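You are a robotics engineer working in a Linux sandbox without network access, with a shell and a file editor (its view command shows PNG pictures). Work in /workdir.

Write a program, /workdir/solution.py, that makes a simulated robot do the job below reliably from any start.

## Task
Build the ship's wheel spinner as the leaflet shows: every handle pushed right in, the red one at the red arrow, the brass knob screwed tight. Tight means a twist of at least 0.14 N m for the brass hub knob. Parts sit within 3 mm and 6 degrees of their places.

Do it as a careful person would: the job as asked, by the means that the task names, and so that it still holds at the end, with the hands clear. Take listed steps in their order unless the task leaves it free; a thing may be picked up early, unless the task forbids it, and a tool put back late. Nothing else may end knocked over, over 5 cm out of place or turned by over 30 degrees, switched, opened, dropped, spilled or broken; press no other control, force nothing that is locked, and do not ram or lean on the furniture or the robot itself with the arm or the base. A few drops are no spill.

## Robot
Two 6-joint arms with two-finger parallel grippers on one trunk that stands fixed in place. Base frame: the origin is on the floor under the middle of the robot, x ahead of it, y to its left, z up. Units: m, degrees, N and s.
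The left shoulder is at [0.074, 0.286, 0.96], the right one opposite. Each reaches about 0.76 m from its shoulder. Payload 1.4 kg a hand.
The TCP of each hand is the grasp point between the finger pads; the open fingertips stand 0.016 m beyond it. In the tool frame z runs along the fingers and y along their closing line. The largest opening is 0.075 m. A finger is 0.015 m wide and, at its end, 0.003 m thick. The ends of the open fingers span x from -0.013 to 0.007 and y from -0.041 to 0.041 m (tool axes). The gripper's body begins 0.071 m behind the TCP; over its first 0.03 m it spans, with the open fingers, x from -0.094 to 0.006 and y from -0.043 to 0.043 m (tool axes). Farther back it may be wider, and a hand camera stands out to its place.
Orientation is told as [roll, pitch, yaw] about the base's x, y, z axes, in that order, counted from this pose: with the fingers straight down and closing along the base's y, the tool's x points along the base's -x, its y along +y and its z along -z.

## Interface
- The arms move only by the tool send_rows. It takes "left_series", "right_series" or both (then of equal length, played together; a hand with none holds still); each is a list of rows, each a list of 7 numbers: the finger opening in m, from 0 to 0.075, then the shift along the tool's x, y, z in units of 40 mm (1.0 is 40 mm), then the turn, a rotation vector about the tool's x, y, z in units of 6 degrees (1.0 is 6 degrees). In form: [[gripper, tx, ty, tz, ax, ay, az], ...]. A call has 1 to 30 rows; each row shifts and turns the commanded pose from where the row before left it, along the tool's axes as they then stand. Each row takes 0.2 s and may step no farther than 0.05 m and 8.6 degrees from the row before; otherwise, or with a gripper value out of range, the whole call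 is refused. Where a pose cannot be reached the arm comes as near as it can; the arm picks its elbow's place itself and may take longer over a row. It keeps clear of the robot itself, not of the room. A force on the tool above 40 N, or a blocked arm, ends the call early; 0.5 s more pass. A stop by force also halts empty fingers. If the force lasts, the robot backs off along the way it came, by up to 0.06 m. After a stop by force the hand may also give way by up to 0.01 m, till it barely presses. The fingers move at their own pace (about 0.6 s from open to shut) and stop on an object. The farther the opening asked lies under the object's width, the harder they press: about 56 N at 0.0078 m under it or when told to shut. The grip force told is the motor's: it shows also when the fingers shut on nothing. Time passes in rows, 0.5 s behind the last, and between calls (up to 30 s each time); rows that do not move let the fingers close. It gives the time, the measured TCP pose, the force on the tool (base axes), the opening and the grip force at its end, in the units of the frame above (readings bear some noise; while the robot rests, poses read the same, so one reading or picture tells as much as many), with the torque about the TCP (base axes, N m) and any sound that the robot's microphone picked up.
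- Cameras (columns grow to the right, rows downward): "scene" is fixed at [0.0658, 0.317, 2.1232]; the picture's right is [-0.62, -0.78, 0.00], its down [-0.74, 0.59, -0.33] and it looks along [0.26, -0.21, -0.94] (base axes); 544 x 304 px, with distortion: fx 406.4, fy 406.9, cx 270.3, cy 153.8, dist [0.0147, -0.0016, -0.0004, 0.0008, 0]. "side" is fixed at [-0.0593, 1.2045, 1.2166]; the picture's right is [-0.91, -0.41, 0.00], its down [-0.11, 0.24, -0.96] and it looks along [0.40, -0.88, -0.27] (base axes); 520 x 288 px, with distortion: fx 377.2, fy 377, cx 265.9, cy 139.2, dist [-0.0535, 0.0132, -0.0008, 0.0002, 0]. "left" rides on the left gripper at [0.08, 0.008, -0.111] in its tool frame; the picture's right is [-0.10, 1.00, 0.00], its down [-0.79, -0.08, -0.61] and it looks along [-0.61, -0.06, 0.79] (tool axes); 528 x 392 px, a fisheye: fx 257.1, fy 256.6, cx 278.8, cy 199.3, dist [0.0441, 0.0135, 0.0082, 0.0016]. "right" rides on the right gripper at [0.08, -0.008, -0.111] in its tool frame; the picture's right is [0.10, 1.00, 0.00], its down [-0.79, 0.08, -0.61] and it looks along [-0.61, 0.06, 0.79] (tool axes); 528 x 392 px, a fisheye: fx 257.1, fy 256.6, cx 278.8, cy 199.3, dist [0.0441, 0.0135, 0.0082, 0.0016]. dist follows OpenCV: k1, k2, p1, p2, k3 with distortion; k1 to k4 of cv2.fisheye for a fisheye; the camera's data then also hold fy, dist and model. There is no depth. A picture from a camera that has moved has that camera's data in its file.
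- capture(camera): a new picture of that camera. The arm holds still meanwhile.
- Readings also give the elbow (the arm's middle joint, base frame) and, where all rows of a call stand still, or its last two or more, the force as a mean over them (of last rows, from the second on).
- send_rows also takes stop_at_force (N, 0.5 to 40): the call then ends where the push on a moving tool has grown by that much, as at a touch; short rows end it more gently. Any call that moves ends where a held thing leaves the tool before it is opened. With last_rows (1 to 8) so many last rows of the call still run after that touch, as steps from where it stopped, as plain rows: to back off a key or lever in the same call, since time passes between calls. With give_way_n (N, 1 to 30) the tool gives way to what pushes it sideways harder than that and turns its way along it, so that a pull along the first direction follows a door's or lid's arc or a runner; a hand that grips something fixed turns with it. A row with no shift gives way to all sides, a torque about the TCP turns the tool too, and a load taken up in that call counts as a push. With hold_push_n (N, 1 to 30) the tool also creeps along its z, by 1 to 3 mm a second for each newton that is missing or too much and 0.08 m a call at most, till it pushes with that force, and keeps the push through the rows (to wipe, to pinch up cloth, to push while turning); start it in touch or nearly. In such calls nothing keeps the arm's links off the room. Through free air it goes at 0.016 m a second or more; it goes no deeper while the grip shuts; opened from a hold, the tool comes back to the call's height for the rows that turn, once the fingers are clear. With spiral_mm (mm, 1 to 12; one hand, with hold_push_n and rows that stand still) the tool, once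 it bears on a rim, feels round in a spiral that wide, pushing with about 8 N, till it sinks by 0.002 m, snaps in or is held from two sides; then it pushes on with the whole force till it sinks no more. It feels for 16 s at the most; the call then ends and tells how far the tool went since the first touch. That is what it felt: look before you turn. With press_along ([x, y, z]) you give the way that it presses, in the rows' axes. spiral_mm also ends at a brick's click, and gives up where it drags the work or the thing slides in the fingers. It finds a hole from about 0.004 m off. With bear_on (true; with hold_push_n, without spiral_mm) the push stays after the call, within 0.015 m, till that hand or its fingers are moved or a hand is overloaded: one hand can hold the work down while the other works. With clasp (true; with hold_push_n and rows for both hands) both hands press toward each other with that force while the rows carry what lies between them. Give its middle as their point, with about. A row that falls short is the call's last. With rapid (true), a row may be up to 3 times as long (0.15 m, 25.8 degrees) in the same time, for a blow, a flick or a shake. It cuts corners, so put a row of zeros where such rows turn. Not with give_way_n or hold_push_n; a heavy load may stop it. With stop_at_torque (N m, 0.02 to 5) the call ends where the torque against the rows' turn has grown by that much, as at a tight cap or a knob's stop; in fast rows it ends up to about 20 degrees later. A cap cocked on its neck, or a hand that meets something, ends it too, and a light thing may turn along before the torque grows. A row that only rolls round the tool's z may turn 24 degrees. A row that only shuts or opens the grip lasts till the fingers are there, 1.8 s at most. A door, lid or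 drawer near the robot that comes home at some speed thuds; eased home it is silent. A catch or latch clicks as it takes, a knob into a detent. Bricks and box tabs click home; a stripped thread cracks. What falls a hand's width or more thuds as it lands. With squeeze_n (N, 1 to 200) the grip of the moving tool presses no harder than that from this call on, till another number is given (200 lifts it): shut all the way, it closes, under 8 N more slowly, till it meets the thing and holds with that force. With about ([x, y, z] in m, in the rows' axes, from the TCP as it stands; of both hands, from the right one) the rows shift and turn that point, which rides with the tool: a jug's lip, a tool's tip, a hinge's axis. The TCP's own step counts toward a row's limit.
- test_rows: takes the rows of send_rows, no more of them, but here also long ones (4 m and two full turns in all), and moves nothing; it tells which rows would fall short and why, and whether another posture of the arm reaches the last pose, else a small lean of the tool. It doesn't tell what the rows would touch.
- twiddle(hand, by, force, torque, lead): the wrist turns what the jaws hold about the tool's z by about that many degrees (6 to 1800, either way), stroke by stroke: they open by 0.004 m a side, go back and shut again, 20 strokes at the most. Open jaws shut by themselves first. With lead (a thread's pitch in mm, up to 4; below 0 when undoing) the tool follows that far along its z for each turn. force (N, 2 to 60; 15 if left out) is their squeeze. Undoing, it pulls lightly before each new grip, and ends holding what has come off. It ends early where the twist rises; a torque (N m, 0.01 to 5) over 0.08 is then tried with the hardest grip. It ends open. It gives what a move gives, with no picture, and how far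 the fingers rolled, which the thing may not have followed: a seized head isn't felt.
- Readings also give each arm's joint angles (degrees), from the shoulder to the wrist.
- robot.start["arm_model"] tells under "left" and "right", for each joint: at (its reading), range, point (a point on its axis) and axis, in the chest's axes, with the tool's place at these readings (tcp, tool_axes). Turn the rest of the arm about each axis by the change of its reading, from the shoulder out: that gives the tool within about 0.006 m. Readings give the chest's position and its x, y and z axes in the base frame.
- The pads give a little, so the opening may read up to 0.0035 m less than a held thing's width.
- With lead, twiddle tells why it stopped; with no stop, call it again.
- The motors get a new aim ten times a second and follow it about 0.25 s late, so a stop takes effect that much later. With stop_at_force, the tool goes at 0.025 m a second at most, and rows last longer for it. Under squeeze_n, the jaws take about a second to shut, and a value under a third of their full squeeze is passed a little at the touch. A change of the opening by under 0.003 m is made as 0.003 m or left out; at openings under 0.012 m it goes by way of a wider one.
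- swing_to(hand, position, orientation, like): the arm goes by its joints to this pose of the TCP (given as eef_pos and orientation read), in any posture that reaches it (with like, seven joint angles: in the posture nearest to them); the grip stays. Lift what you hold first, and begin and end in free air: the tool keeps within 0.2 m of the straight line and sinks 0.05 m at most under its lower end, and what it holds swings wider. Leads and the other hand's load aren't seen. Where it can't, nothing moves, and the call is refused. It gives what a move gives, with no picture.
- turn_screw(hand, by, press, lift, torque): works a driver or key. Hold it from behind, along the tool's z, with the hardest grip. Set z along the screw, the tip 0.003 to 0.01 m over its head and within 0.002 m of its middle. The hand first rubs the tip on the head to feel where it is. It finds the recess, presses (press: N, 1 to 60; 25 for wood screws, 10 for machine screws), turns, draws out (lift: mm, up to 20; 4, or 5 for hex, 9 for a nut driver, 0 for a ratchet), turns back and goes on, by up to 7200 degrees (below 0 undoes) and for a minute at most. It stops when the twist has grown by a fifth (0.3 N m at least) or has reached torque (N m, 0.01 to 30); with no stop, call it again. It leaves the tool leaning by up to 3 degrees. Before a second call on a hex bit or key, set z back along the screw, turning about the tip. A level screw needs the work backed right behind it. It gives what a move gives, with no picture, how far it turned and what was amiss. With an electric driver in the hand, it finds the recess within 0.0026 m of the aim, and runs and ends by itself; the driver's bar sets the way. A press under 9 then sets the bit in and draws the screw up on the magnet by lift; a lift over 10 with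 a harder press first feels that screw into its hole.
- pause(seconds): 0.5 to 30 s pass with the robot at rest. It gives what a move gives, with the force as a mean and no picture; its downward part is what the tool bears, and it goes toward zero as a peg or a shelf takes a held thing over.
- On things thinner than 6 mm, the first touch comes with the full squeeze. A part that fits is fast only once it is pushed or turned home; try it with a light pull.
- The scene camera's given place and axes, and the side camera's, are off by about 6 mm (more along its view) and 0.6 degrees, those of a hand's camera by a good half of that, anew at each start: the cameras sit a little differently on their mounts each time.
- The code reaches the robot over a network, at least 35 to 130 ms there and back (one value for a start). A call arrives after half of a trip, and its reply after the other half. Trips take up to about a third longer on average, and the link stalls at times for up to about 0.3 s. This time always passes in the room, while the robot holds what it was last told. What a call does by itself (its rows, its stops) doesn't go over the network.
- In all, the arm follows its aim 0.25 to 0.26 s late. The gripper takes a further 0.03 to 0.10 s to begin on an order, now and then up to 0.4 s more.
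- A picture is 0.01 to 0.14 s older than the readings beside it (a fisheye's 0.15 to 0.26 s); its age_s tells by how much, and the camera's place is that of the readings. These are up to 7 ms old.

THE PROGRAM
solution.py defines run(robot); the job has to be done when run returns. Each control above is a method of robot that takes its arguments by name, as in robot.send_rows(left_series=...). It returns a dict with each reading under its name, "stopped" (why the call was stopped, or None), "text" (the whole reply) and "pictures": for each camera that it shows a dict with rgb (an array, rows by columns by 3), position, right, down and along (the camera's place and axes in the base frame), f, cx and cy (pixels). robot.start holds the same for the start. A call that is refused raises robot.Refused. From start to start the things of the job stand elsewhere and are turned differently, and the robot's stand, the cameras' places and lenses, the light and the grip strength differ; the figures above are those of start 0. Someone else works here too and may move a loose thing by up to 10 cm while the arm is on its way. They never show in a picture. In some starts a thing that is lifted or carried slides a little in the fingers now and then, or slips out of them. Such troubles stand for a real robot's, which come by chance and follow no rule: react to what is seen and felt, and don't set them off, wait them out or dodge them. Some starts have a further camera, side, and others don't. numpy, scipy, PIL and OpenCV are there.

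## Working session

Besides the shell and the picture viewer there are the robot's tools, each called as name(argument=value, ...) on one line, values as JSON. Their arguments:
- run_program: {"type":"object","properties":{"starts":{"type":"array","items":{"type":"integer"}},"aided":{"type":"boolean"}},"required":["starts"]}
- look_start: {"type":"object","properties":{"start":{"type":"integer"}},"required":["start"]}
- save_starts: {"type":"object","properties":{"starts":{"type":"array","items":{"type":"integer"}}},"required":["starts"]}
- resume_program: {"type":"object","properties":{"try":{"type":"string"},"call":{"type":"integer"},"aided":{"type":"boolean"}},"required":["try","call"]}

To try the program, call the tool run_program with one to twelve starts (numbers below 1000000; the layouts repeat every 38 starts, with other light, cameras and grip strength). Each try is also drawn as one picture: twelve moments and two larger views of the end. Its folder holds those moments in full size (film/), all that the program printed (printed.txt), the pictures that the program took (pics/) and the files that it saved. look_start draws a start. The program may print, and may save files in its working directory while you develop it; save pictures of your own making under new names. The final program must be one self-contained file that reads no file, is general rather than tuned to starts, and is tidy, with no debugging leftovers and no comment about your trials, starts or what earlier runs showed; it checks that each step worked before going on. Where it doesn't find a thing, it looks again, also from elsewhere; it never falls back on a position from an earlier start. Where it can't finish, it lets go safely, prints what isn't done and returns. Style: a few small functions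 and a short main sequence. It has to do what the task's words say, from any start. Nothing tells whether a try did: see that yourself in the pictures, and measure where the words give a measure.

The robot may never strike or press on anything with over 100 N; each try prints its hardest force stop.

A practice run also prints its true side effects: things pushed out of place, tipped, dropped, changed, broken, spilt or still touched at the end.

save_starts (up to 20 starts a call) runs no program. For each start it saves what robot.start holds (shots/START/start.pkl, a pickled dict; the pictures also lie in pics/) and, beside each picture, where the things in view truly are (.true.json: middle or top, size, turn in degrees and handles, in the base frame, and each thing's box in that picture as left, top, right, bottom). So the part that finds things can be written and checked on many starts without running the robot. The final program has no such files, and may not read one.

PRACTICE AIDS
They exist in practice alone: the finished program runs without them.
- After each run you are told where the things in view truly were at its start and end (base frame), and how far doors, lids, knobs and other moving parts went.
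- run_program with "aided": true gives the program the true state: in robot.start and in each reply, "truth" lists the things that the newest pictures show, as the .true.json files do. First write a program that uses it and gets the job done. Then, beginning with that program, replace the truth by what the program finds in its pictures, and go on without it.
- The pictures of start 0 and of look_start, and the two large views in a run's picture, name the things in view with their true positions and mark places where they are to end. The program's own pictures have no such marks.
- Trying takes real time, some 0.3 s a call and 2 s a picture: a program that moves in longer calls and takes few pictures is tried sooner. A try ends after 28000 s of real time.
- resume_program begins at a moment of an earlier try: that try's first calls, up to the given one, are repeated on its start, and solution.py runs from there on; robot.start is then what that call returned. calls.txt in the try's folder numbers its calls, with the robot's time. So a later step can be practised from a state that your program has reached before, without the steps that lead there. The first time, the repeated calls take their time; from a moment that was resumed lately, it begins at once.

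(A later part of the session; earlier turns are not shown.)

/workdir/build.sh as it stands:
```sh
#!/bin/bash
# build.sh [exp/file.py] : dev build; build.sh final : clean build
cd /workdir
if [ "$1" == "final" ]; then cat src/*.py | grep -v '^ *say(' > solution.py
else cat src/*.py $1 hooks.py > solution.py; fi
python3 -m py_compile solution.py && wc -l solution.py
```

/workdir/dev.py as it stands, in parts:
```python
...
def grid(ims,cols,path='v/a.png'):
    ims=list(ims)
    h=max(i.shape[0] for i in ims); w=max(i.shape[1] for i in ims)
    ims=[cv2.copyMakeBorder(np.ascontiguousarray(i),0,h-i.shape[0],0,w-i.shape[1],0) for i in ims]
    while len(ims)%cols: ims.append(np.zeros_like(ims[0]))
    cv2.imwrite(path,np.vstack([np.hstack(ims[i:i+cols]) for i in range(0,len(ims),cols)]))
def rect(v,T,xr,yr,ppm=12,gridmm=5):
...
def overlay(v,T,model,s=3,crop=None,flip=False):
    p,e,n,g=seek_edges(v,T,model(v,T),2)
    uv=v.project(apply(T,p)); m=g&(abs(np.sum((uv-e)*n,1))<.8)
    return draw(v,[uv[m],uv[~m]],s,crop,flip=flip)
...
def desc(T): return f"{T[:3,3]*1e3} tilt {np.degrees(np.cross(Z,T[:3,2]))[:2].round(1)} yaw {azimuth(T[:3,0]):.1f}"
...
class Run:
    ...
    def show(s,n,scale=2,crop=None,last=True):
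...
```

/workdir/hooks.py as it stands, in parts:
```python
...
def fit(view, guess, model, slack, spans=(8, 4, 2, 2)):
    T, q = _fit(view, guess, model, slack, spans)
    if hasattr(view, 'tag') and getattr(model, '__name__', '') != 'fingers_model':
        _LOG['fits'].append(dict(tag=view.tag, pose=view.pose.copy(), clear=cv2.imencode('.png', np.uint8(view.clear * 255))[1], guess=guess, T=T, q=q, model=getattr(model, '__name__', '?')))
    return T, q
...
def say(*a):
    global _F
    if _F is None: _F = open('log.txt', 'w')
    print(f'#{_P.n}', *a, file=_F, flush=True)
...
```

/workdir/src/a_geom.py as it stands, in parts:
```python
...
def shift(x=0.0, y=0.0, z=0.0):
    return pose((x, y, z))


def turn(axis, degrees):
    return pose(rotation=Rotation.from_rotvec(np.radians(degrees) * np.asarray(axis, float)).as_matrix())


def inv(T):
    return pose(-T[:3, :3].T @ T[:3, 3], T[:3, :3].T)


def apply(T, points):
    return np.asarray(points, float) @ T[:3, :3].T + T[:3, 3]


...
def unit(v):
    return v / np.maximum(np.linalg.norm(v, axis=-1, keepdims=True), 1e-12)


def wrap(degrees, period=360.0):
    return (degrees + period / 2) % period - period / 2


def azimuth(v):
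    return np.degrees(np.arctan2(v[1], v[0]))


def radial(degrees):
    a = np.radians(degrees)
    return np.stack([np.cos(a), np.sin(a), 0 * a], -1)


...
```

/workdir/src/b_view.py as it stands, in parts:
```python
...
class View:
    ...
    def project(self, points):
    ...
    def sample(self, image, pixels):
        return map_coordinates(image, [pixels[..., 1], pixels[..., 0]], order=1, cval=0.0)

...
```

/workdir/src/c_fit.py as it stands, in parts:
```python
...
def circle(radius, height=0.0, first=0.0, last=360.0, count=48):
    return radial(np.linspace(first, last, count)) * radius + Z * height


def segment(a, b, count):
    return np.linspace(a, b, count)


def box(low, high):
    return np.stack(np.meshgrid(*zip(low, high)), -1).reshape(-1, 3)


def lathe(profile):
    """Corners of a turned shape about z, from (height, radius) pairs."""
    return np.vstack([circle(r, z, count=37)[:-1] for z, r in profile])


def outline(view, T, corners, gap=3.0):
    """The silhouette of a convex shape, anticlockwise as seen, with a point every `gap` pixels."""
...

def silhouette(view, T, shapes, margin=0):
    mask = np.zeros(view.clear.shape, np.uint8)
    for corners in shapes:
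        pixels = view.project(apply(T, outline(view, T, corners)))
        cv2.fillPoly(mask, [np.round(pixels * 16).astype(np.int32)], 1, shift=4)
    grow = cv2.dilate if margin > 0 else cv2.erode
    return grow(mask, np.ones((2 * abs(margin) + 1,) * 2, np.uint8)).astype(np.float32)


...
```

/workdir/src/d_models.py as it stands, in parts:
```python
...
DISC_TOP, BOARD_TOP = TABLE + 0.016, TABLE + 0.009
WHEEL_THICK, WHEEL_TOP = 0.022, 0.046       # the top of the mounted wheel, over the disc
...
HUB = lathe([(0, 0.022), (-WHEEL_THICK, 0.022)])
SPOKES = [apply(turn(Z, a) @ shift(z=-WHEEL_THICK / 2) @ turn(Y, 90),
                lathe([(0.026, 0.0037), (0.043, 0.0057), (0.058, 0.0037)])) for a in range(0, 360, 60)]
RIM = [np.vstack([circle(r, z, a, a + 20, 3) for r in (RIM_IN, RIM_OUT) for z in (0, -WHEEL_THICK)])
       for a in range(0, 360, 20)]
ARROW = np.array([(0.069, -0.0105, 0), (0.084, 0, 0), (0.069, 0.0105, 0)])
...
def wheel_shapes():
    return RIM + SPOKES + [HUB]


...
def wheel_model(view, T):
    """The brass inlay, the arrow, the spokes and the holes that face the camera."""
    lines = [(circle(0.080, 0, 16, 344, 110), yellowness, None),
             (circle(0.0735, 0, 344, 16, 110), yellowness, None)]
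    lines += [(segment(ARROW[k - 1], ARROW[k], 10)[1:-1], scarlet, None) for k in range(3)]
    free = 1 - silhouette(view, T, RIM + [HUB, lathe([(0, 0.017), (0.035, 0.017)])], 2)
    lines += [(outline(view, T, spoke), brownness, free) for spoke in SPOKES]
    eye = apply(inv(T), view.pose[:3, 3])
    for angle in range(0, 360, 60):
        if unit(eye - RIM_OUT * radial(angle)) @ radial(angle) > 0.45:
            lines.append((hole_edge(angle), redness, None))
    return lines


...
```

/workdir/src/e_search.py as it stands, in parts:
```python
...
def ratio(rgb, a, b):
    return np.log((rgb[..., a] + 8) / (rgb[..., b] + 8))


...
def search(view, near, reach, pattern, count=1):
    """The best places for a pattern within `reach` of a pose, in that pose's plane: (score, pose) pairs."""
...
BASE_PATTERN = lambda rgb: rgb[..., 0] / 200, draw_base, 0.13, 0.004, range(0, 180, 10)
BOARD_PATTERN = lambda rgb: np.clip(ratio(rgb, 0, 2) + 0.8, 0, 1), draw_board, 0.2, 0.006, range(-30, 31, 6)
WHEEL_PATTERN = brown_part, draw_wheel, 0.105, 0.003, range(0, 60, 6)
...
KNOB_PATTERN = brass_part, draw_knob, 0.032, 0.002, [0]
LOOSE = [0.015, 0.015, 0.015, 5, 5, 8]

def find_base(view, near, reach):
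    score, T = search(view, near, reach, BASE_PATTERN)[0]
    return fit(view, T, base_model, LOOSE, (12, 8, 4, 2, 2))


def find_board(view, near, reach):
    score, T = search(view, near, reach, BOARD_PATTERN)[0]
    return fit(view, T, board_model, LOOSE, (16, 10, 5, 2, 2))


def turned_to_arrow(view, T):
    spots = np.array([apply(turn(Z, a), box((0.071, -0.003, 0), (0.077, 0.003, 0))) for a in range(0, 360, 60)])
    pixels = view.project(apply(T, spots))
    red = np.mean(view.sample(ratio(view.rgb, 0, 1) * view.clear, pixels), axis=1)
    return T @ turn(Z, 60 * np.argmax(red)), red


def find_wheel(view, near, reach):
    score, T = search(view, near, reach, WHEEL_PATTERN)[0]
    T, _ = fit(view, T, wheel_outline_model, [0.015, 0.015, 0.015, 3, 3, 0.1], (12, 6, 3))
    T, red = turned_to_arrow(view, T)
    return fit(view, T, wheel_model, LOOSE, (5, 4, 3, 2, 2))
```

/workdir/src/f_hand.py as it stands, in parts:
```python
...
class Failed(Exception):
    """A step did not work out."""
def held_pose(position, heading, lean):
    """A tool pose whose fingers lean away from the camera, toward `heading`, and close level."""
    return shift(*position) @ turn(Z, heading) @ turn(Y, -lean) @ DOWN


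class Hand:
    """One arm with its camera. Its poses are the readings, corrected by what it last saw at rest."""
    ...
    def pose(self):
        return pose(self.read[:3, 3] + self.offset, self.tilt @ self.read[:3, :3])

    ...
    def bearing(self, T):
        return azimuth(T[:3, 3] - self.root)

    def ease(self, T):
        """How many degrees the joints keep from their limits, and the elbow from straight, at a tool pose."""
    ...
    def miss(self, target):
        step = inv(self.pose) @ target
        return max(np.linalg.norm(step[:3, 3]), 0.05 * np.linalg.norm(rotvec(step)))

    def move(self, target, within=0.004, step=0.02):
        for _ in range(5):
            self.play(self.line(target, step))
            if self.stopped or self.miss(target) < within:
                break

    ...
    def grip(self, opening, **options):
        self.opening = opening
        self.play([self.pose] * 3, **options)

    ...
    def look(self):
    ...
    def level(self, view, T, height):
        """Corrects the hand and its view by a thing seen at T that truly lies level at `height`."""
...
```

```bash
cd /workdir && python3 - <<'EOF'
s=open('src/e_search.py').read()
i=s.index('def find_base')
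s=s[:i]+'''def find_base(view, near, reach):
    score, T = search(view, near, reach, BASE_PATTERN)[0]
    return fit(view, T, base_model, LOOSE, (12, 8, 4, 2, 2))


def find_board(view, near, reach):
    score, T = search(view, near, reach, BOARD_PATTERN)[0]
    return fit(view, T, board_model, LOOSE, (16, 10, 5, 2, 2))


def find_wheel(view, near, reach):
    score, T = search(view, near, reach, WHEEL_PATTERN)[0]
    T, _ = fit(view, T, wheel_outline_model, [0.015, 0.015, 0.015, 3, 3, 0.1], (12, 6, 3))
    return fit(view, T, wheel_model, LOOSE, (5, 4, 3, 2, 2))


def arrow_marks(view, T):
    """How red the rim is over each spoke."""
    spots = np.array([apply(turn(Z, a), box((0.072, -0.002, 0), (0.078, 0.002, 0))) for a in range(0, 360, 60)])
    return np.mean(view.sample(ratio(view.rgb, 0, 1) * view.clear, view.project(apply(T, spots))), axis=1)


def find_knob(view, near, reach):
    fits = [fit(view, T, knob_model, [0.01, 0.01, 0.002, 1, 1, 1], (8, 4, 2, 2))
            for score, T in search(view, near @ shift(z=0.012), reach, KNOB_PATTERN, 2) for T in [T @ shift(z=-0.012)]]
    return max(fits, key=lambda found: found[1])
'''
open('src/e_search.py','w').write(s)
s=open('src/d_models.py').read()
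s=s.replace('''    """The brass inlay, the arrow, the spokes and the holes that face the camera."""
    lines = [(circle(0.080, 0, 16, 344, 110), yellowness, None),
             (circle(0.0735, 0, 344, 16, 110), yellowness, None)]
    lines += [(segment(ARROW[k - 1], ARROW[k], 10)[1:-1], scarlet, None) for k in range(3)]
''','''    """The brass inlay, the spokes and the holes that face the camera."""
    lines = [(circle(0.080, count=120), yellowness, None), (circle(0.0735, count=120)[::-1], yellowness, None)]
''')
open('src/d_models.py','w').write(s)
EOF
cat > exp/wheel.py <<'EOF'

def up(T, h): return shift(z=h) @ T

def locate(hand, find, near, reach, height, view=None):
    view = view or hand.look()
    T, share = find(view, shift(*near[:2, 3], height), reach)
    say(find.__name__, round(share, 2), desc(T))
    if share < 0.5: raise Failed(find.__name__)
    return hand.level(view, T, height)

def rim_grip(wheel, angle, side, lean):
    return wheel @ held_pose(0.076 * radial(angle) - 0.001 * Z, angle + 90 * side, lean)

def mount_wheel(L):
    L.move(held_pose((.35, .17, .98), -15, 10))
    base = locate(L, find_base, shift(.46, .11), .22, DISC_TOP)
    L.move(held_pose((.33, .41, .98), 15, 10))
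    wheel = locate(L, find_wheel, shift(.43, .43), .25, .791)
    goal = shift(*base[:2, 3], DISC_TOP + WHEEL_TOP)
    options = []
    for lean in (10, 15, 20, 25, 30):
        for side in (1, -1):
            e1, a = max((min(L.ease(up(rim_grip(wheel, a, side, lean), h)) for h in (0, .08)) - .1 * abs(wrap(azimuth(wheel[:3,0]) + a + 90 * side - L.bearing(wheel))), a) for a in range(30, 360, 60))
            e2, b = max((min(L.ease(up(rim_grip(goal, b, side, lean), h)) for h in (0, .06)) - .1 * abs(wrap(b + 90 * side - L.bearing(goal))), b) for b in range(0, 360, 10))
            options.append((min(e1, e2, 12) - .1 * lean, a, b, side, lean, e1, e2))
    _, a, b, side, lean, e1, e2 = max(options)
    say('grip', a, b, side, lean, e1, e2)
    L.opening = .045
    L.move(up(rim_grip(wheel, a, side, lean), .08))
    def again(wheel):
        view = L.look()
        new = locate(L, find_wheel, wheel, .12, .791, view)
        return new @ turn(Z, 60 * round((azimuth(wheel[:3, 0]) - azimuth(new[:3, 0])) / 60))
    wheel = again(wheel)
    L.move(up(rim_grip(wheel, a, side, lean), .03), .002)
    view = L.look()
    T, q = fit(view, wheel, wheel_model, LOOSE, (8, 5, 3, 2, 2)); say('near', q, desc(T)); wheel = L.level(view, T, .791)
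    L.move(rim_grip(wheel, a, side, lean), .001, .008)
    say('miss', L.miss(rim_grip(wheel, a, side, lean)))
    view = L.look()
    T, q = fit(view, wheel, wheel_model, LOOSE, (8, 5, 3, 2, 2)); say('down', q, desc(T), desc(inv(L.pose) @ T))
    L.grip(0)
    say('width', L.width)
    view = L.look()
    T, q = fit(view, wheel, wheel_model, LOOSE, (8, 5, 3, 2, 2)); say('gripped', q, desc(T), desc(inv(L.pose) @ T))
    held = inv(L.pose) @ T
    L.move(up(L.pose, .03), step=.008)
    view = L.look()
    T, q = fit(view, L.pose @ held, wheel_model, LOOSE, (8, 5, 3, 2, 2)); held = inv(L.pose) @ T; say('lifted', q, desc(T), desc(held), L.force)
    L.move(up(L.pose, .05))
    goal = goal @ turn(Z, b - a)
    for h in (.06, .045, .02, .005):
        L.move(up(goal, h) @ inv(held), .0008)
        view = L.look()
        T, q = fit(view, L.pose @ held, wheel_model, LOOSE, (8, 5, 3, 2, 2)); held = inv(L.pose) @ T; say('held', q, desc(T), desc(held))
        view.clear *= 1 - silhouette(view, T, wheel_shapes(), 2)
        if h == .06: base = locate(L, find_base, base, .12, DISC_TOP, view)
        else:
            T, q = fit(view, base, base_model, LOOSE, (8, 4, 2, 2)); say('base', q, desc(T)); base = L.level(view, T, DISC_TOP)
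        say('wheel on base', desc(inv(base) @ L.pose @ held), L.force)
        goal[:2, 3] = base[:2, 3]
    L.move(goal @ inv(held), .001, .003)
    L.grip(.045)
    L.move(up(L.pose, .05))
    view = L.look()
    T, q = fit(view, goal, wheel_model, LOOSE, (8, 5, 3, 2, 2))
    view.clear *= 1 - silhouette(view, T, wheel_shapes(), 2)
    B, qb = fit(view, base, base_model, LOOSE, (8, 4, 2, 2))
    say('end', q, qb, desc(inv(B) @ T))
    return B

def run(robot):
    L, R = Hand(robot, 'left'), Hand(robot, 'right')
    R.move(held_pose((.30, -.30, .98), 10, 10))
    mount_wheel(L)
EOF
./build.sh exp/wheel.py
```

```text
685 solution.py
```

run_program(starts=[0,6], aided=true)

```text
start 0: the program ran to its end; ended at 58 s after 54 calls; force stops 0; side effects: none; picture: runs/008_start0/film.png
truly, at the start (base frame, m): numbered spinner base middle [0.515, 0.097, 0.797], turned -84.0 degrees; ship wheel middle [0.475, 0.397, 0.78], turned -86.0 degrees; wheel handle middle [0.432, -0.152, 0.788], turned 172.0 degrees; wheel handle middle [0.432, -0.277, 0.788], turned 172.0 degrees; wheel handle middle [0.49, -0.152, 0.788], turned 172.0 degrees; red wheel handle middle [0.49, -0.277, 0.788], turned 172.0 degrees; wheel handle middle [0.548, -0.152, 0.788], turned 172.0 degrees; wheel handle middle [0.548, -0.277, 0.788], turned 172.0 degrees; brass hub knob middle [0.625, -0.181, 0.781], turned -116.0 degrees; handle board middle [0.512, -0.215, 0.773], turned -90.0 degrees
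truly, at the end (base frame, m): numbered spinner base middle [0.514, 0.097, 0.797], turned -84.0 degrees; ship wheel middle [0.514, 0.098, 0.811], turned -126.0 degrees; wheel handle middle [0.432, -0.152, 0.788], turned 172.0 degrees; wheel handle middle [0.432, -0.277, 0.788], turned 172.0 degrees; wheel handle middle [0.49, -0.152, 0.788], turned 172.0 degrees; red wheel handle middle [0.49, -0.277, 0.788], turned 172.0 degrees; wheel handle middle [0.548, -0.152, 0.788], turned 172.0 degrees; wheel handle middle [0.548, -0.277, 0.788], turned 172.0 degrees; brass hub knob middle [0.625, -0.181, 0.781], turned -116.0 degrees; handle board middle [0.512, -0.215, 0.773], turned -90.0 degrees; spinner leaflet middle [0.77, 0.08, 0.893], turned -90.0 degrees; wheel board middle [0.499, 0.446, 0.771], turned -89.0 degrees; side plate middle [0.48, -0.64, 0.77], turned -90.0 degrees
calls 54 cpu 7 robot time 58.2

start 6: the program ran to its end; ended at 58 s after 54 calls; force stops 0; side effects: none; picture: runs/008_start6/film.png
truly, at the start (base frame, m): numbered spinner base middle [0.546, 0.034, 0.797], turned -179.0 degrees; ship wheel middle [0.49, 0.29, 0.78], turned -3.0 degrees; wheel handle middle [0.417, -0.186, 0.788], turned 177.0 degrees; wheel handle middle [0.427, -0.311, 0.788], turned 177.0 degrees; wheel handle middle [0.474, -0.182, 0.788], turned 177.0 degrees; red wheel handle middle [0.485, -0.306, 0.788], turned 177.0 degrees; wheel handle middle [0.532, -0.177, 0.788], turned 177.0 degrees; wheel handle middle [0.543, -0.301, 0.788], turned 177.0 degrees; brass hub knob middle [0.587, -0.191, 0.781], turned 95.0 degrees; side plate middle [0.48, -0.69, 0.77], turned -90.0 degrees; handle board middle [0.502, -0.243, 0.773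], turned -85.0 degrees
truly, at the end (base frame, m): numbered spinner base middle [0.546, 0.034, 0.797], turned -179.0 degrees; ship wheel middle [0.546, 0.034, 0.811], turned -88.0 degrees; wheel handle middle [0.417, -0.186, 0.788], turned 177.0 degrees; wheel handle middle [0.427, -0.311, 0.788], turned 177.0 degrees; wheel handle middle [0.474, -0.182, 0.788], turned 177.0 degrees; red wheel handle middle [0.485, -0.306, 0.788], turned 177.0 degrees; wheel handle middle [0.532, -0.177, 0.788], turned 177.0 degrees; wheel handle middle [0.543, -0.301, 0.788], turned 177.0 degrees; brass hub knob middle [0.587, -0.191, 0.781], turned 95.0 degrees; spinner leaflet middle [0.77, 0.03, 0.893], turned -90.0 degrees; handle board middle [0.502, -0.243, 0.773], turned -85.0 degrees; wheel board middle [0.5, 0.382, 0.771], turned -89.0 degrees
calls 54 cpu 6 robot time 57.5
```

```bash
cd /workdir && cat runs/008_start0/log.txt runs/008_start6/log.txt
```

```text
#4 find_base 1.0 [527.4  93.  788. ] tilt [-3.4 -1.9] yaw 168.7
#7 find_wheel 0.92 [485.1 420.6 792.3] tilt [ 2.5 -1.1] yaw 39.2
#7 grip 210 210 1 10 37.87446631987777 26.815005087641225
#10 find_wheel 0.77 [472.6 397.7 790.3] tilt [-1.   0.2] yaw 38.6
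#13 near 0.6956521739130435 [471.4 399.3 791.3] tilt [-0.   0.1] yaw 38.8
#16 miss 0.0009416217808492823
#18 down 0.5594405594405595 [471.5 401.  792. ] tilt [-0.  -0.1] yaw 38.3 [-0.1 78.2 -2.9] tilt [  0.1 -10. ] yaw 120.0
#19 width 0.0216
#21 gripped 0.32802547770700635 [472.6 396.8 792.4] tilt [-1. -2.] yaw 37.4 [-3.3 74.5 -2.4] tilt [-0.  -7.7] yaw 121.5
#24 lifted 0.41479099678456594 [475.9 394.9 818.9] tilt [-0.4 -1.3] yaw 33.0 [-7.9 75.  -1.2] tilt [ 0.3 -8.5] yaw 125.8 [ 0.  -0.5 -4.8]
#29 held 0.6557377049180327 [520.8 104.  882. ] tilt [0.5 0.6] yaw 2.0 [-8.4 75.1 -1.2] tilt [ 0.2 -9.5] yaw 123.8
#29 find_base 0.98 [507.9  91.8 774.7] tilt [-1.2  1.6] yaw 168.3
#29 wheel on base [ -7.8 -11.7 107.8] tilt [-1.9  0.6] yaw -166.4 [-0.1 -0.2 -1.2]
#33 held 0.6381578947368421 [510.4  93.4 867.2] tilt [0.2 0. ] yaw -0.3 [-8.4 75.1 -1.3] tilt [ 0.3 -9.5] yaw 123.8
#33 base 0.9902912621359223 [509.6  93.9 776.4] tilt [-0.1  0.2] yaw 168.3
#33 wheel on base [-0.7  0.5 90.9] tilt [-0.4  0.1] yaw -168.7 [ 5.1 -2.8 -1.2]
#40 held 0.6203389830508474 [510.4  93.9 843.8] tilt [ 1.3 -0.9] yaw -0.1 [-8.5 74.9 -3.2] tilt [  1.6 -10.1] yaw 124.1
#40 base 0.9696969696969697 [510.1  96.3 774.5] tilt [-0.5  0.2] yaw 168.6
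#40 wheel on base [-0.7  2.9 69.2] tilt [-2.   0.7] yaw -168.7 [ 2.  -2.4  3.5]
#47 held 0.5971223021582733 [509.7  95.2 828.6] tilt [3.  1.2] yaw -0.4 [-9.4 74.8 -6. ] tilt [  2.5 -13.1] yaw 124.2
#47 base 1.0 [509.4  96.3 778. ] tilt [0.5 0. ] yaw 168.5
#47 wheel on base [-0.5  0.5 50.7] tilt [-2.2 -1.7] yaw -168.9 [ 6.4 -3.4 -2.4]
#54 end 0.7129629629629629 1.0 [ 0.6 -0.3 46.3] tilt [0.  0.7] yaw -170.3
#4 find_base 0.94 [531.8  30.5 765.2] tilt [1.8 1.6] yaw 64.4
#7 find_wheel 0.66 [480.  273.9 788.1] tilt [-1.2  0.7] yaw 53.2
#7 grip 210 180 1 20 47.317991072289544 16.100697957138323
#10 find_wheel 0.8 [498.8 291.6 795.6] tilt [ 1.6 -0.1] yaw 53.6
#13 near 0.6646706586826348 [497.2 292.  791.3] tilt [0.  0.2] yaw 54.6
#18 miss 0.0008966592636910487
#20 down 0.5650557620817844 [496.6 291.2 791.7] tilt [-0.2 -0. ] yaw 53.5 [ 0.5 75.4 -2.1] tilt [ -0.1 -19.7] yaw 119.5
#21 width 0.0212
#23 gripped 0.3592592592592593 [496.5 291.7 793.7] tilt [-1.6 -1.3] yaw 54.3 [-1.4 76.3 -4. ] tilt [ -1.2 -18.2] yaw 118.7
#26 lifted 0.3146067415730337 [493.3 292.5 823.6] tilt [-2.5  0.1] yaw 53.6 [ 0.1 76.5 -6.4] tilt [ -2.2 -19. ] yaw 118.9 [ 0.4  0.5 -4.6]
#32 held 0.5640138408304498 [536.5  15.3 876.5] tilt [-2.2 -2.8] yaw -35.9 [-6.2 75.3  1.7] tilt [  0.5 -16.8] yaw 125.7
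#32 find_base 1.0 [554.8  25.3 782.7] tilt [-1.  -2.4] yaw 64.7
#32 wheel on base [-16.6   8.1  94.3] tilt [-0.9  0.9] yaw -100.6 [-1.3  0.9 -2.6]
#37 held 0.6573426573426573 [550.7  26.7 866.8] tilt [0.1 0.3] yaw -28.3 [-6.4 75.3  1.7] tilt [  0.5 -16.9] yaw 124.2
#37 base 0.8921568627450981 [550.5  28.3 775.6] tilt [ 0.2 -0.1] yaw 64.6
#37 wheel on base [-1.  -0.9 91.3] tilt [0.3 0.2] yaw -93.0 [-6.2  3.2 -3.1]
#41 held 0.6747404844290658 [550.5  28.1 841.9] tilt [ 0.1 -0.1] yaw -31.8 [-6.3 75.3  1.8] tilt [  0.5 -16.8] yaw 125.9
#41 base 0.963855421686747 [550.5  28.2 775.7] tilt [0.1 0.3] yaw 64.7
#41 wheel on base [-0.   0.3 66.2] tilt [-0.3 -0.1] yaw -96.4 [ 0.6 -0.6  0.4]
#48 held 0.6596491228070176 [551.4  28.7 826.1] tilt [-0.   0.1] yaw -28.0 [-6.3 75.4  1.7] tilt [  0.4 -16.7] yaw 124.2
#48 base 0.9736842105263158 [551.4  28.3 776.8] tilt [0. 0.] yaw 64.8
#48 wheel on base [ 0.4  0.2 49.3] tilt [0.  0.1] yaw -92.8 [-0.8  0.  -4. ]
#54 end 0.6976047904191617 0.975609756097561 [ 1.   0.7 46.5] tilt [-1.2  0.7] yaw -95.5
```

```bash
cd /workdir && cat > sh.py <<'EOF'
exec(open('dev.py').read())
# sh.py run cols scale crop n...
r=Run(sys.argv[1]); crop=None if sys.argv[4]=='-' else list(map(int,sys.argv[4].split(',')))
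ns=[int(n) for n in sys.argv[5:]] or list(r.notes)
sc=float(sys.argv[3]); ims=[r.show(n,2 if sc<=2 else int(sc),crop) for n in ns]
if sc<2: ims=[cv2.resize(i,None,fx=sc/2,fy=sc/2,interpolation=cv2.INTER_AREA) for i in ims]
grid(ims,int(sys.argv[2]))
EOF
python3 sh.py runs/008_start0 3 1.3 - 13 18 21 24 29 33 40 47 54
```

```text
(no output)
```

View /workdir/v/a.png

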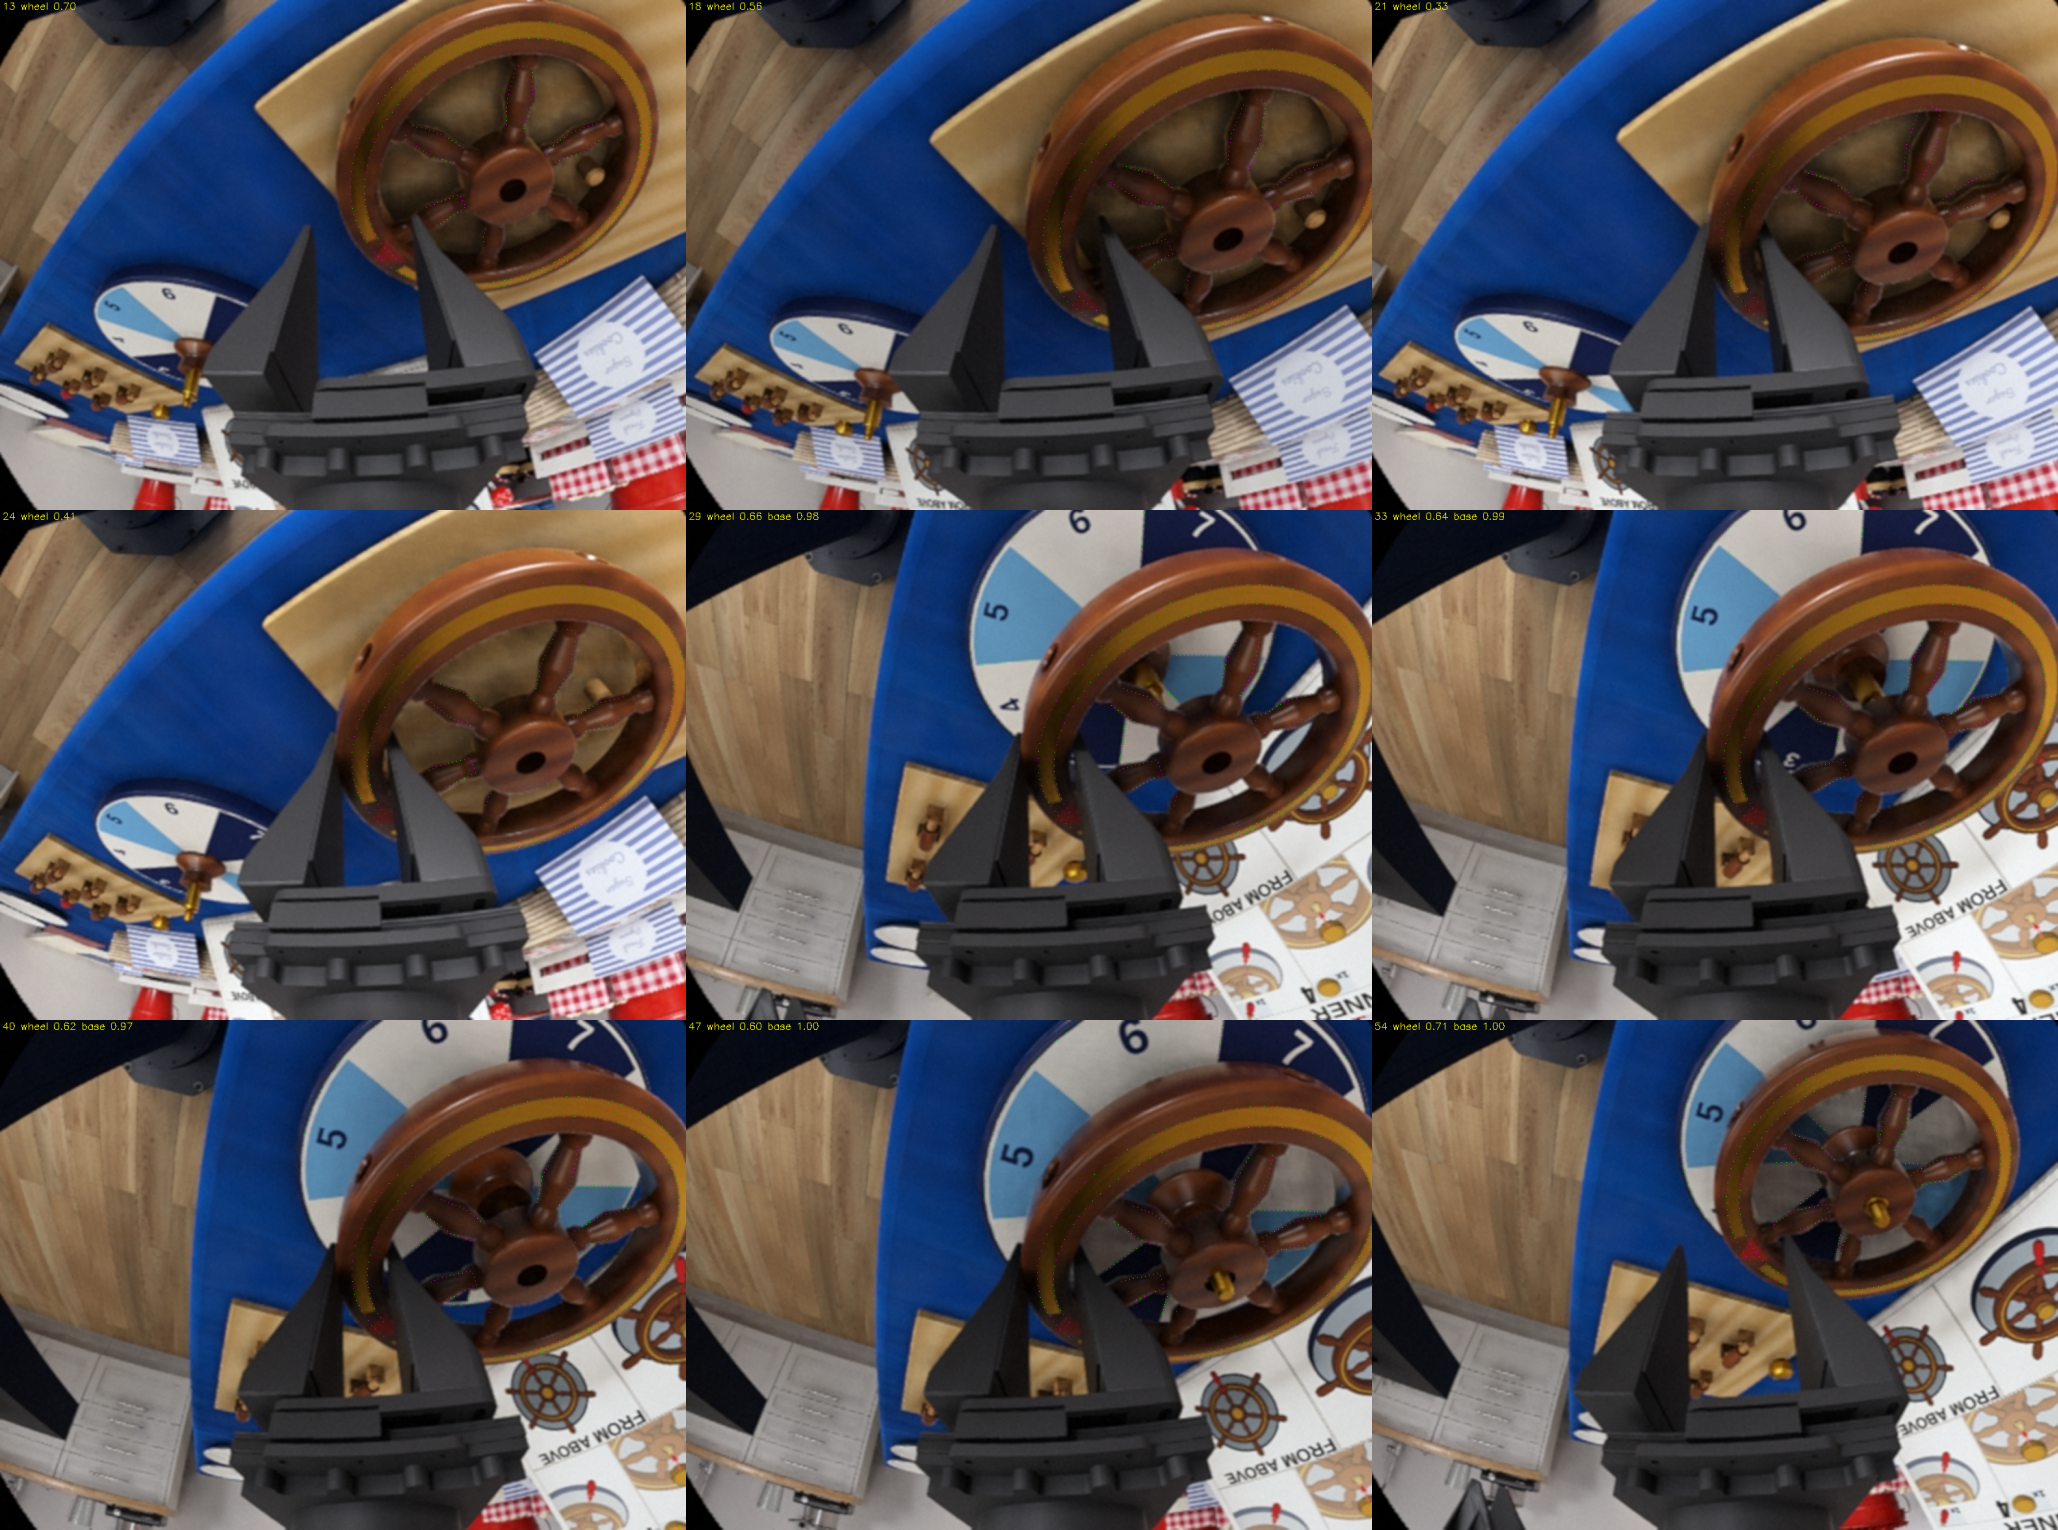

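```bash
cd /workdir && cat > t2.py <<'EOF'
exec(open('dev.py').read())
ims=[]
for d,n in (('runs/008_start0',33),('runs/008_start6',41)):
    r=Run(d); v=r.view(n); f=[f for f in r.fits(n) if f['model']=='wheel_model'][-1]; v.pose=f['pose']; T=f['T']
    eye=apply(inv(T),v.pose[:3,3])
    for a in range(0,360,60):
        S=T@turn(Z,a)@shift(z=-.011); e=apply(inv(S),v.pose[:3,3])
        if abs(unit(e-[.045,0,0])[0])<.45:
            S=S@turn(X,np.degrees(np.arctan2(-e[1],e[2])))
            ims.append(np.clip(rect(v,S,(15,72),(-14,14),12,5)*1.6,0,255).astype(np.uint8))
grid(ims,3)
EOF
python3 t2.py
```

```text
(no output)
```

View /workdir/v/a.png

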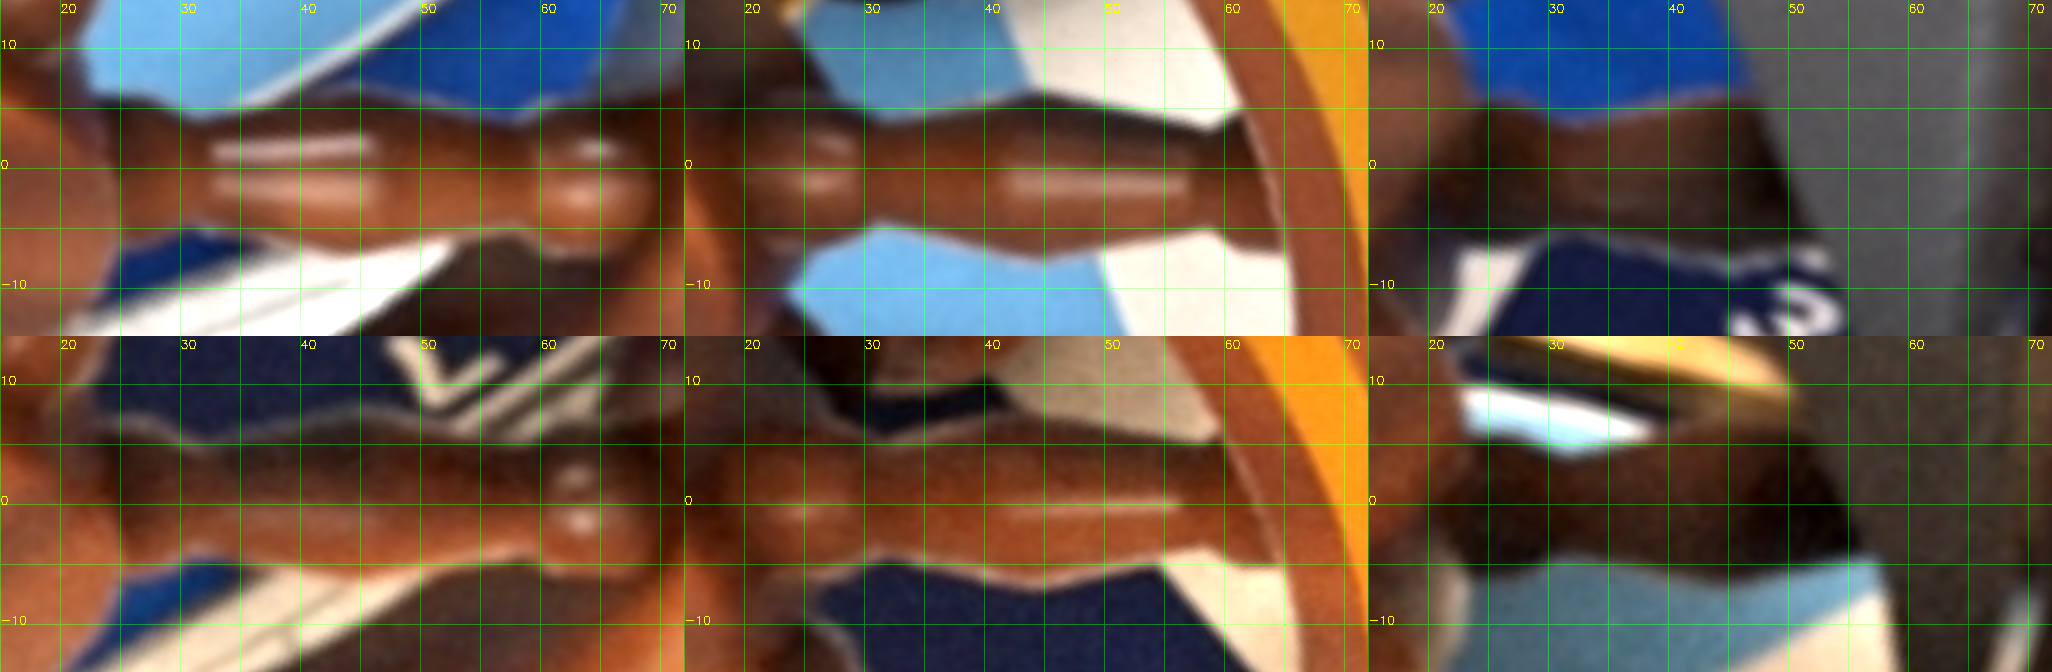

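```bash
cd /workdir && python3 - <<'EOF'
s=open('src/d_models.py').read()
s=s.replace('''SPOKES = [apply(turn(Z, a) @ shift(z=-WHEEL_THICK / 2) @ turn(Y, 90),
                lathe([(0.026, 0.0037), (0.043, 0.0057), (0.058, 0.0037)])) for a in range(0, 360, 60)]
''','''SPOKE_PROFILE = [(0.022, 0.0065), (0.027, 0.0065), (0.0315, 0.0045), (0.0445, 0.007), (0.058, 0.0045), (0.062, 0.0065)]
SPOKE_AXES = [turn(Z, a) @ shift(z=-WHEEL_THICK / 2) for a in range(0, 360, 60)]
SPOKES = [apply(axis @ turn(Y, 90), lathe(SPOKE_PROFILE)) for axis in SPOKE_AXES]
''')
s=s.replace("    lines += [(outline(view, T, spoke), brownness, free) for spoke in SPOKES]\n","    for axis in SPOKE_AXES:\n        lines += [(apply(axis, edge), brownness, free) for edge in flanks(view, T @ axis, SPOKE_PROFILE, 20)]\n")
open('src/d_models.py','w').write(s)
s=open('src/c_fit.py').read()
s=s.replace('''def silhouette(''','''def flanks(view, T, profile, count):
    """The two side edges of a shape turned about x, from (x, radius) pairs."""
    along = np.linspace(profile[0][0], profile[-1][0], count)
    radius = np.interp(along, *zip(*profile))
    eye = apply(inv(T), view.pose[:3, 3])
    half = np.arccos(np.clip((radius + np.gradient(radius, along) * (eye[0] - along)) / np.hypot(*eye[1:]), -0.5, 0.5))
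    angles = [np.arctan2(eye[2], eye[1]) + side * half for side in (1, -1)]
    return [np.column_stack([along, radius * np.cos(a), radius * np.sin(a)])[::way] for a, way in zip(angles, (1, -1))]


def silhouette(''')
open('src/c_fit.py','w').write(s)
EOF
cat > t3.py <<'EOF'
exec(open('dev.py').read())
ims=[]
for d in ('runs/008_start0','runs/008_start6'):
    r=Run(d)
    for n in r.notes:
        F=[f for f in r.fits(n) if f['model']=='wheel_model']
        if not F: continue
        f=F[-1]; v=r.view(n)
        out=[]
        for spans in ((8,5,3,2,2),(16,12,8,5,3,2,2)):
            t=time.time();T,q=fit(v,f['guess'],wheel_model,LOOSE,spans); out.append(f"{q:.2f} {desc(inv(v.tool)@T)} {time.time()-t:.1f}s")
        print(n,' | '.join(out))
        if n in (21,33,54): ims.append(overlay(v,T,wheel_model,3,(180,0,528,290)))
grid(ims[:2],2)
EOF
python3 t3.py
```

```text
7 0.95 [-116.4475  -29.9912  210.7976] tilt [ 2.3 -8.3] yaw 155.7 0.2s | 0.95 [-116.4475  -29.9911  210.7977] tilt [ 2.3 -8.3] yaw 155.7 0.3s
10 0.91 [14.7368 61.6823 80.5727] tilt [-0.6 -9.6] yaw 120.0 0.1s | 0.91 [14.7368 61.6823 80.5727] tilt [-0.6 -9.6] yaw 120.0 0.2s
13 0.78 [ 7.3221 75.5105 29.4111] tilt [ -0.4 -10. ] yaw 118.7 0.2s | 0.78 [ 7.3221 75.5115 29.4101] tilt [ -0.4 -10. ] yaw 118.7 0.3s
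18 0.64 [-0.2203 78.1762 -2.6582] tilt [ 0.2 -9.9] yaw 119.0 0.2s | 0.64 [-0.216  78.1783 -2.663 ] tilt [ 0.2 -9.9] yaw 119.0 0.3s
21 0.61 [-8.4216 75.4494 -0.7325] tilt [ 0.3 -9.4] yaw 124.5 0.1s | 0.68 [-8.4126 75.1734 -0.9957] tilt [ 0.2 -9.5] yaw 124.9 0.2s
24 0.67 [-8.4683 75.3102 -0.8599] tilt [ 0.3 -9.4] yaw 125.0 0.1s | 0.67 [-8.4737 75.3173 -0.8514] tilt [ 0.3 -9.4] yaw 125.0 0.2s
29 0.83 [-8.4619 75.1877 -0.9658] tilt [ 0.4 -9.5] yaw 124.8 0.1s | 0.83 [-8.4618 75.1854 -0.9676] tilt [ 0.4 -9.5] yaw 124.8 0.2s
33 0.83 [-8.4107 75.0731 -1.1764] tilt [ 0.3 -9.4] yaw 125.0 0.1s | 0.83 [-8.4107 75.0731 -1.1764] tilt [ 0.3 -9.4] yaw 125.0 0.2s
40 0.77 [-8.4837 75.1038 -3.0419] tilt [  1.6 -10. ] yaw 124.8 0.1s | 0.77 [-8.4836 75.1035 -3.0421] tilt [  1.6 -10. ] yaw 124.8 0.2s
47 0.73 [-9.3792 74.9494 -5.9105] tilt [  2.4 -12.9] yaw 124.8 0.1s | 0.73 [-9.3794 74.9483 -5.9081] tilt [  2.4 -12.9] yaw 124.8 0.2s
54 0.78 [ 2.8187 76.499  43.4431] tilt [  2.5 -12.8] yaw 125.2 0.1s | 0.78 [ 2.8187 76.499  43.4431] tilt [  2.5 -12.8] yaw 125.2 0.2s
7 0.73 [ -71.3318 -171.3799  210.2872] tilt [  0.1 -12. ] yaw 140.9 0.1s | 0.73 [ -71.3289 -171.3763  210.2833] tilt [  0.1 -12. ] yaw 140.9 0.2s
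10 0.81 [10.371  95.3539 75.0083] tilt [  2.  -19.5] yaw 118.4 0.1s | 0.81 [10.371  95.3539 75.0083] tilt [  2.  -19.5] yaw 118.4 0.2s
13 0.74 [11.8121 79.5285 26.5574] tilt [  0.2 -19.7] yaw 118.7 0.1s | 0.74 [11.8124 79.5298 26.5547] tilt [  0.2 -19.7] yaw 118.7 0.2s
20 0.64 [ 0.492  75.3959 -1.9063] tilt [  0.  -19.6] yaw 119.1 0.1s | 0.64 [ 0.492  75.396  -1.9064] tilt [  0.  -19.6] yaw 119.1 0.3s
23 0.38 [-2.6281 76.1024 -3.1251] tilt [ -0.9 -18.3] yaw 121.4 0.1s | 0.64 [-6.5503 75.2952 -0.1448] tilt [  0.6 -19.6] yaw 123.1 0.2s
26 0.59 [-7.0254 75.3639  0.2332] tilt [  0.6 -19.1] yaw 124.2 0.1s | 0.58 [-6.8066 75.2347  0.1829] tilt [  0.7 -19.5] yaw 124.1 0.2s
32 0.72 [-6.133  75.3196  1.7713] tilt [  0.6 -16.8] yaw 125.1 0.1s | 0.72 [-6.134  75.3213  1.7712] tilt [  0.6 -16.8] yaw 125.1 0.2s
37 0.77 [-6.1961 75.3417  1.6812] tilt [  0.5 -16.9] yaw 125.2 0.1s | 0.77 [-6.1915 75.3411  1.6741] tilt [  0.5 -16.9] yaw 125.2 0.2s
41 0.78 [-6.4371 75.3114  1.9661] tilt [  0.6 -16.8] yaw 125.3 0.1s | 0.78 [-6.4371 75.3114  1.9661] tilt [  0.6 -16.8] yaw 125.3 0.2s
48 0.71 [-6.4657 75.3449  1.9059] tilt [  0.6 -16.7] yaw 125.6 0.1s | 0.72 [-6.4636 75.3418  1.9071] tilt [  0.6 -16.7] yaw 125.6 0.2s
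54 0.82 [ 9.0939 73.2158 49.8606] tilt [  0.2 -16.6] yaw 124.9 0.1s | 0.82 [ 9.0942 73.2158 49.8606] tilt [  0.2 -16.6] yaw 124.9 0.2s
```

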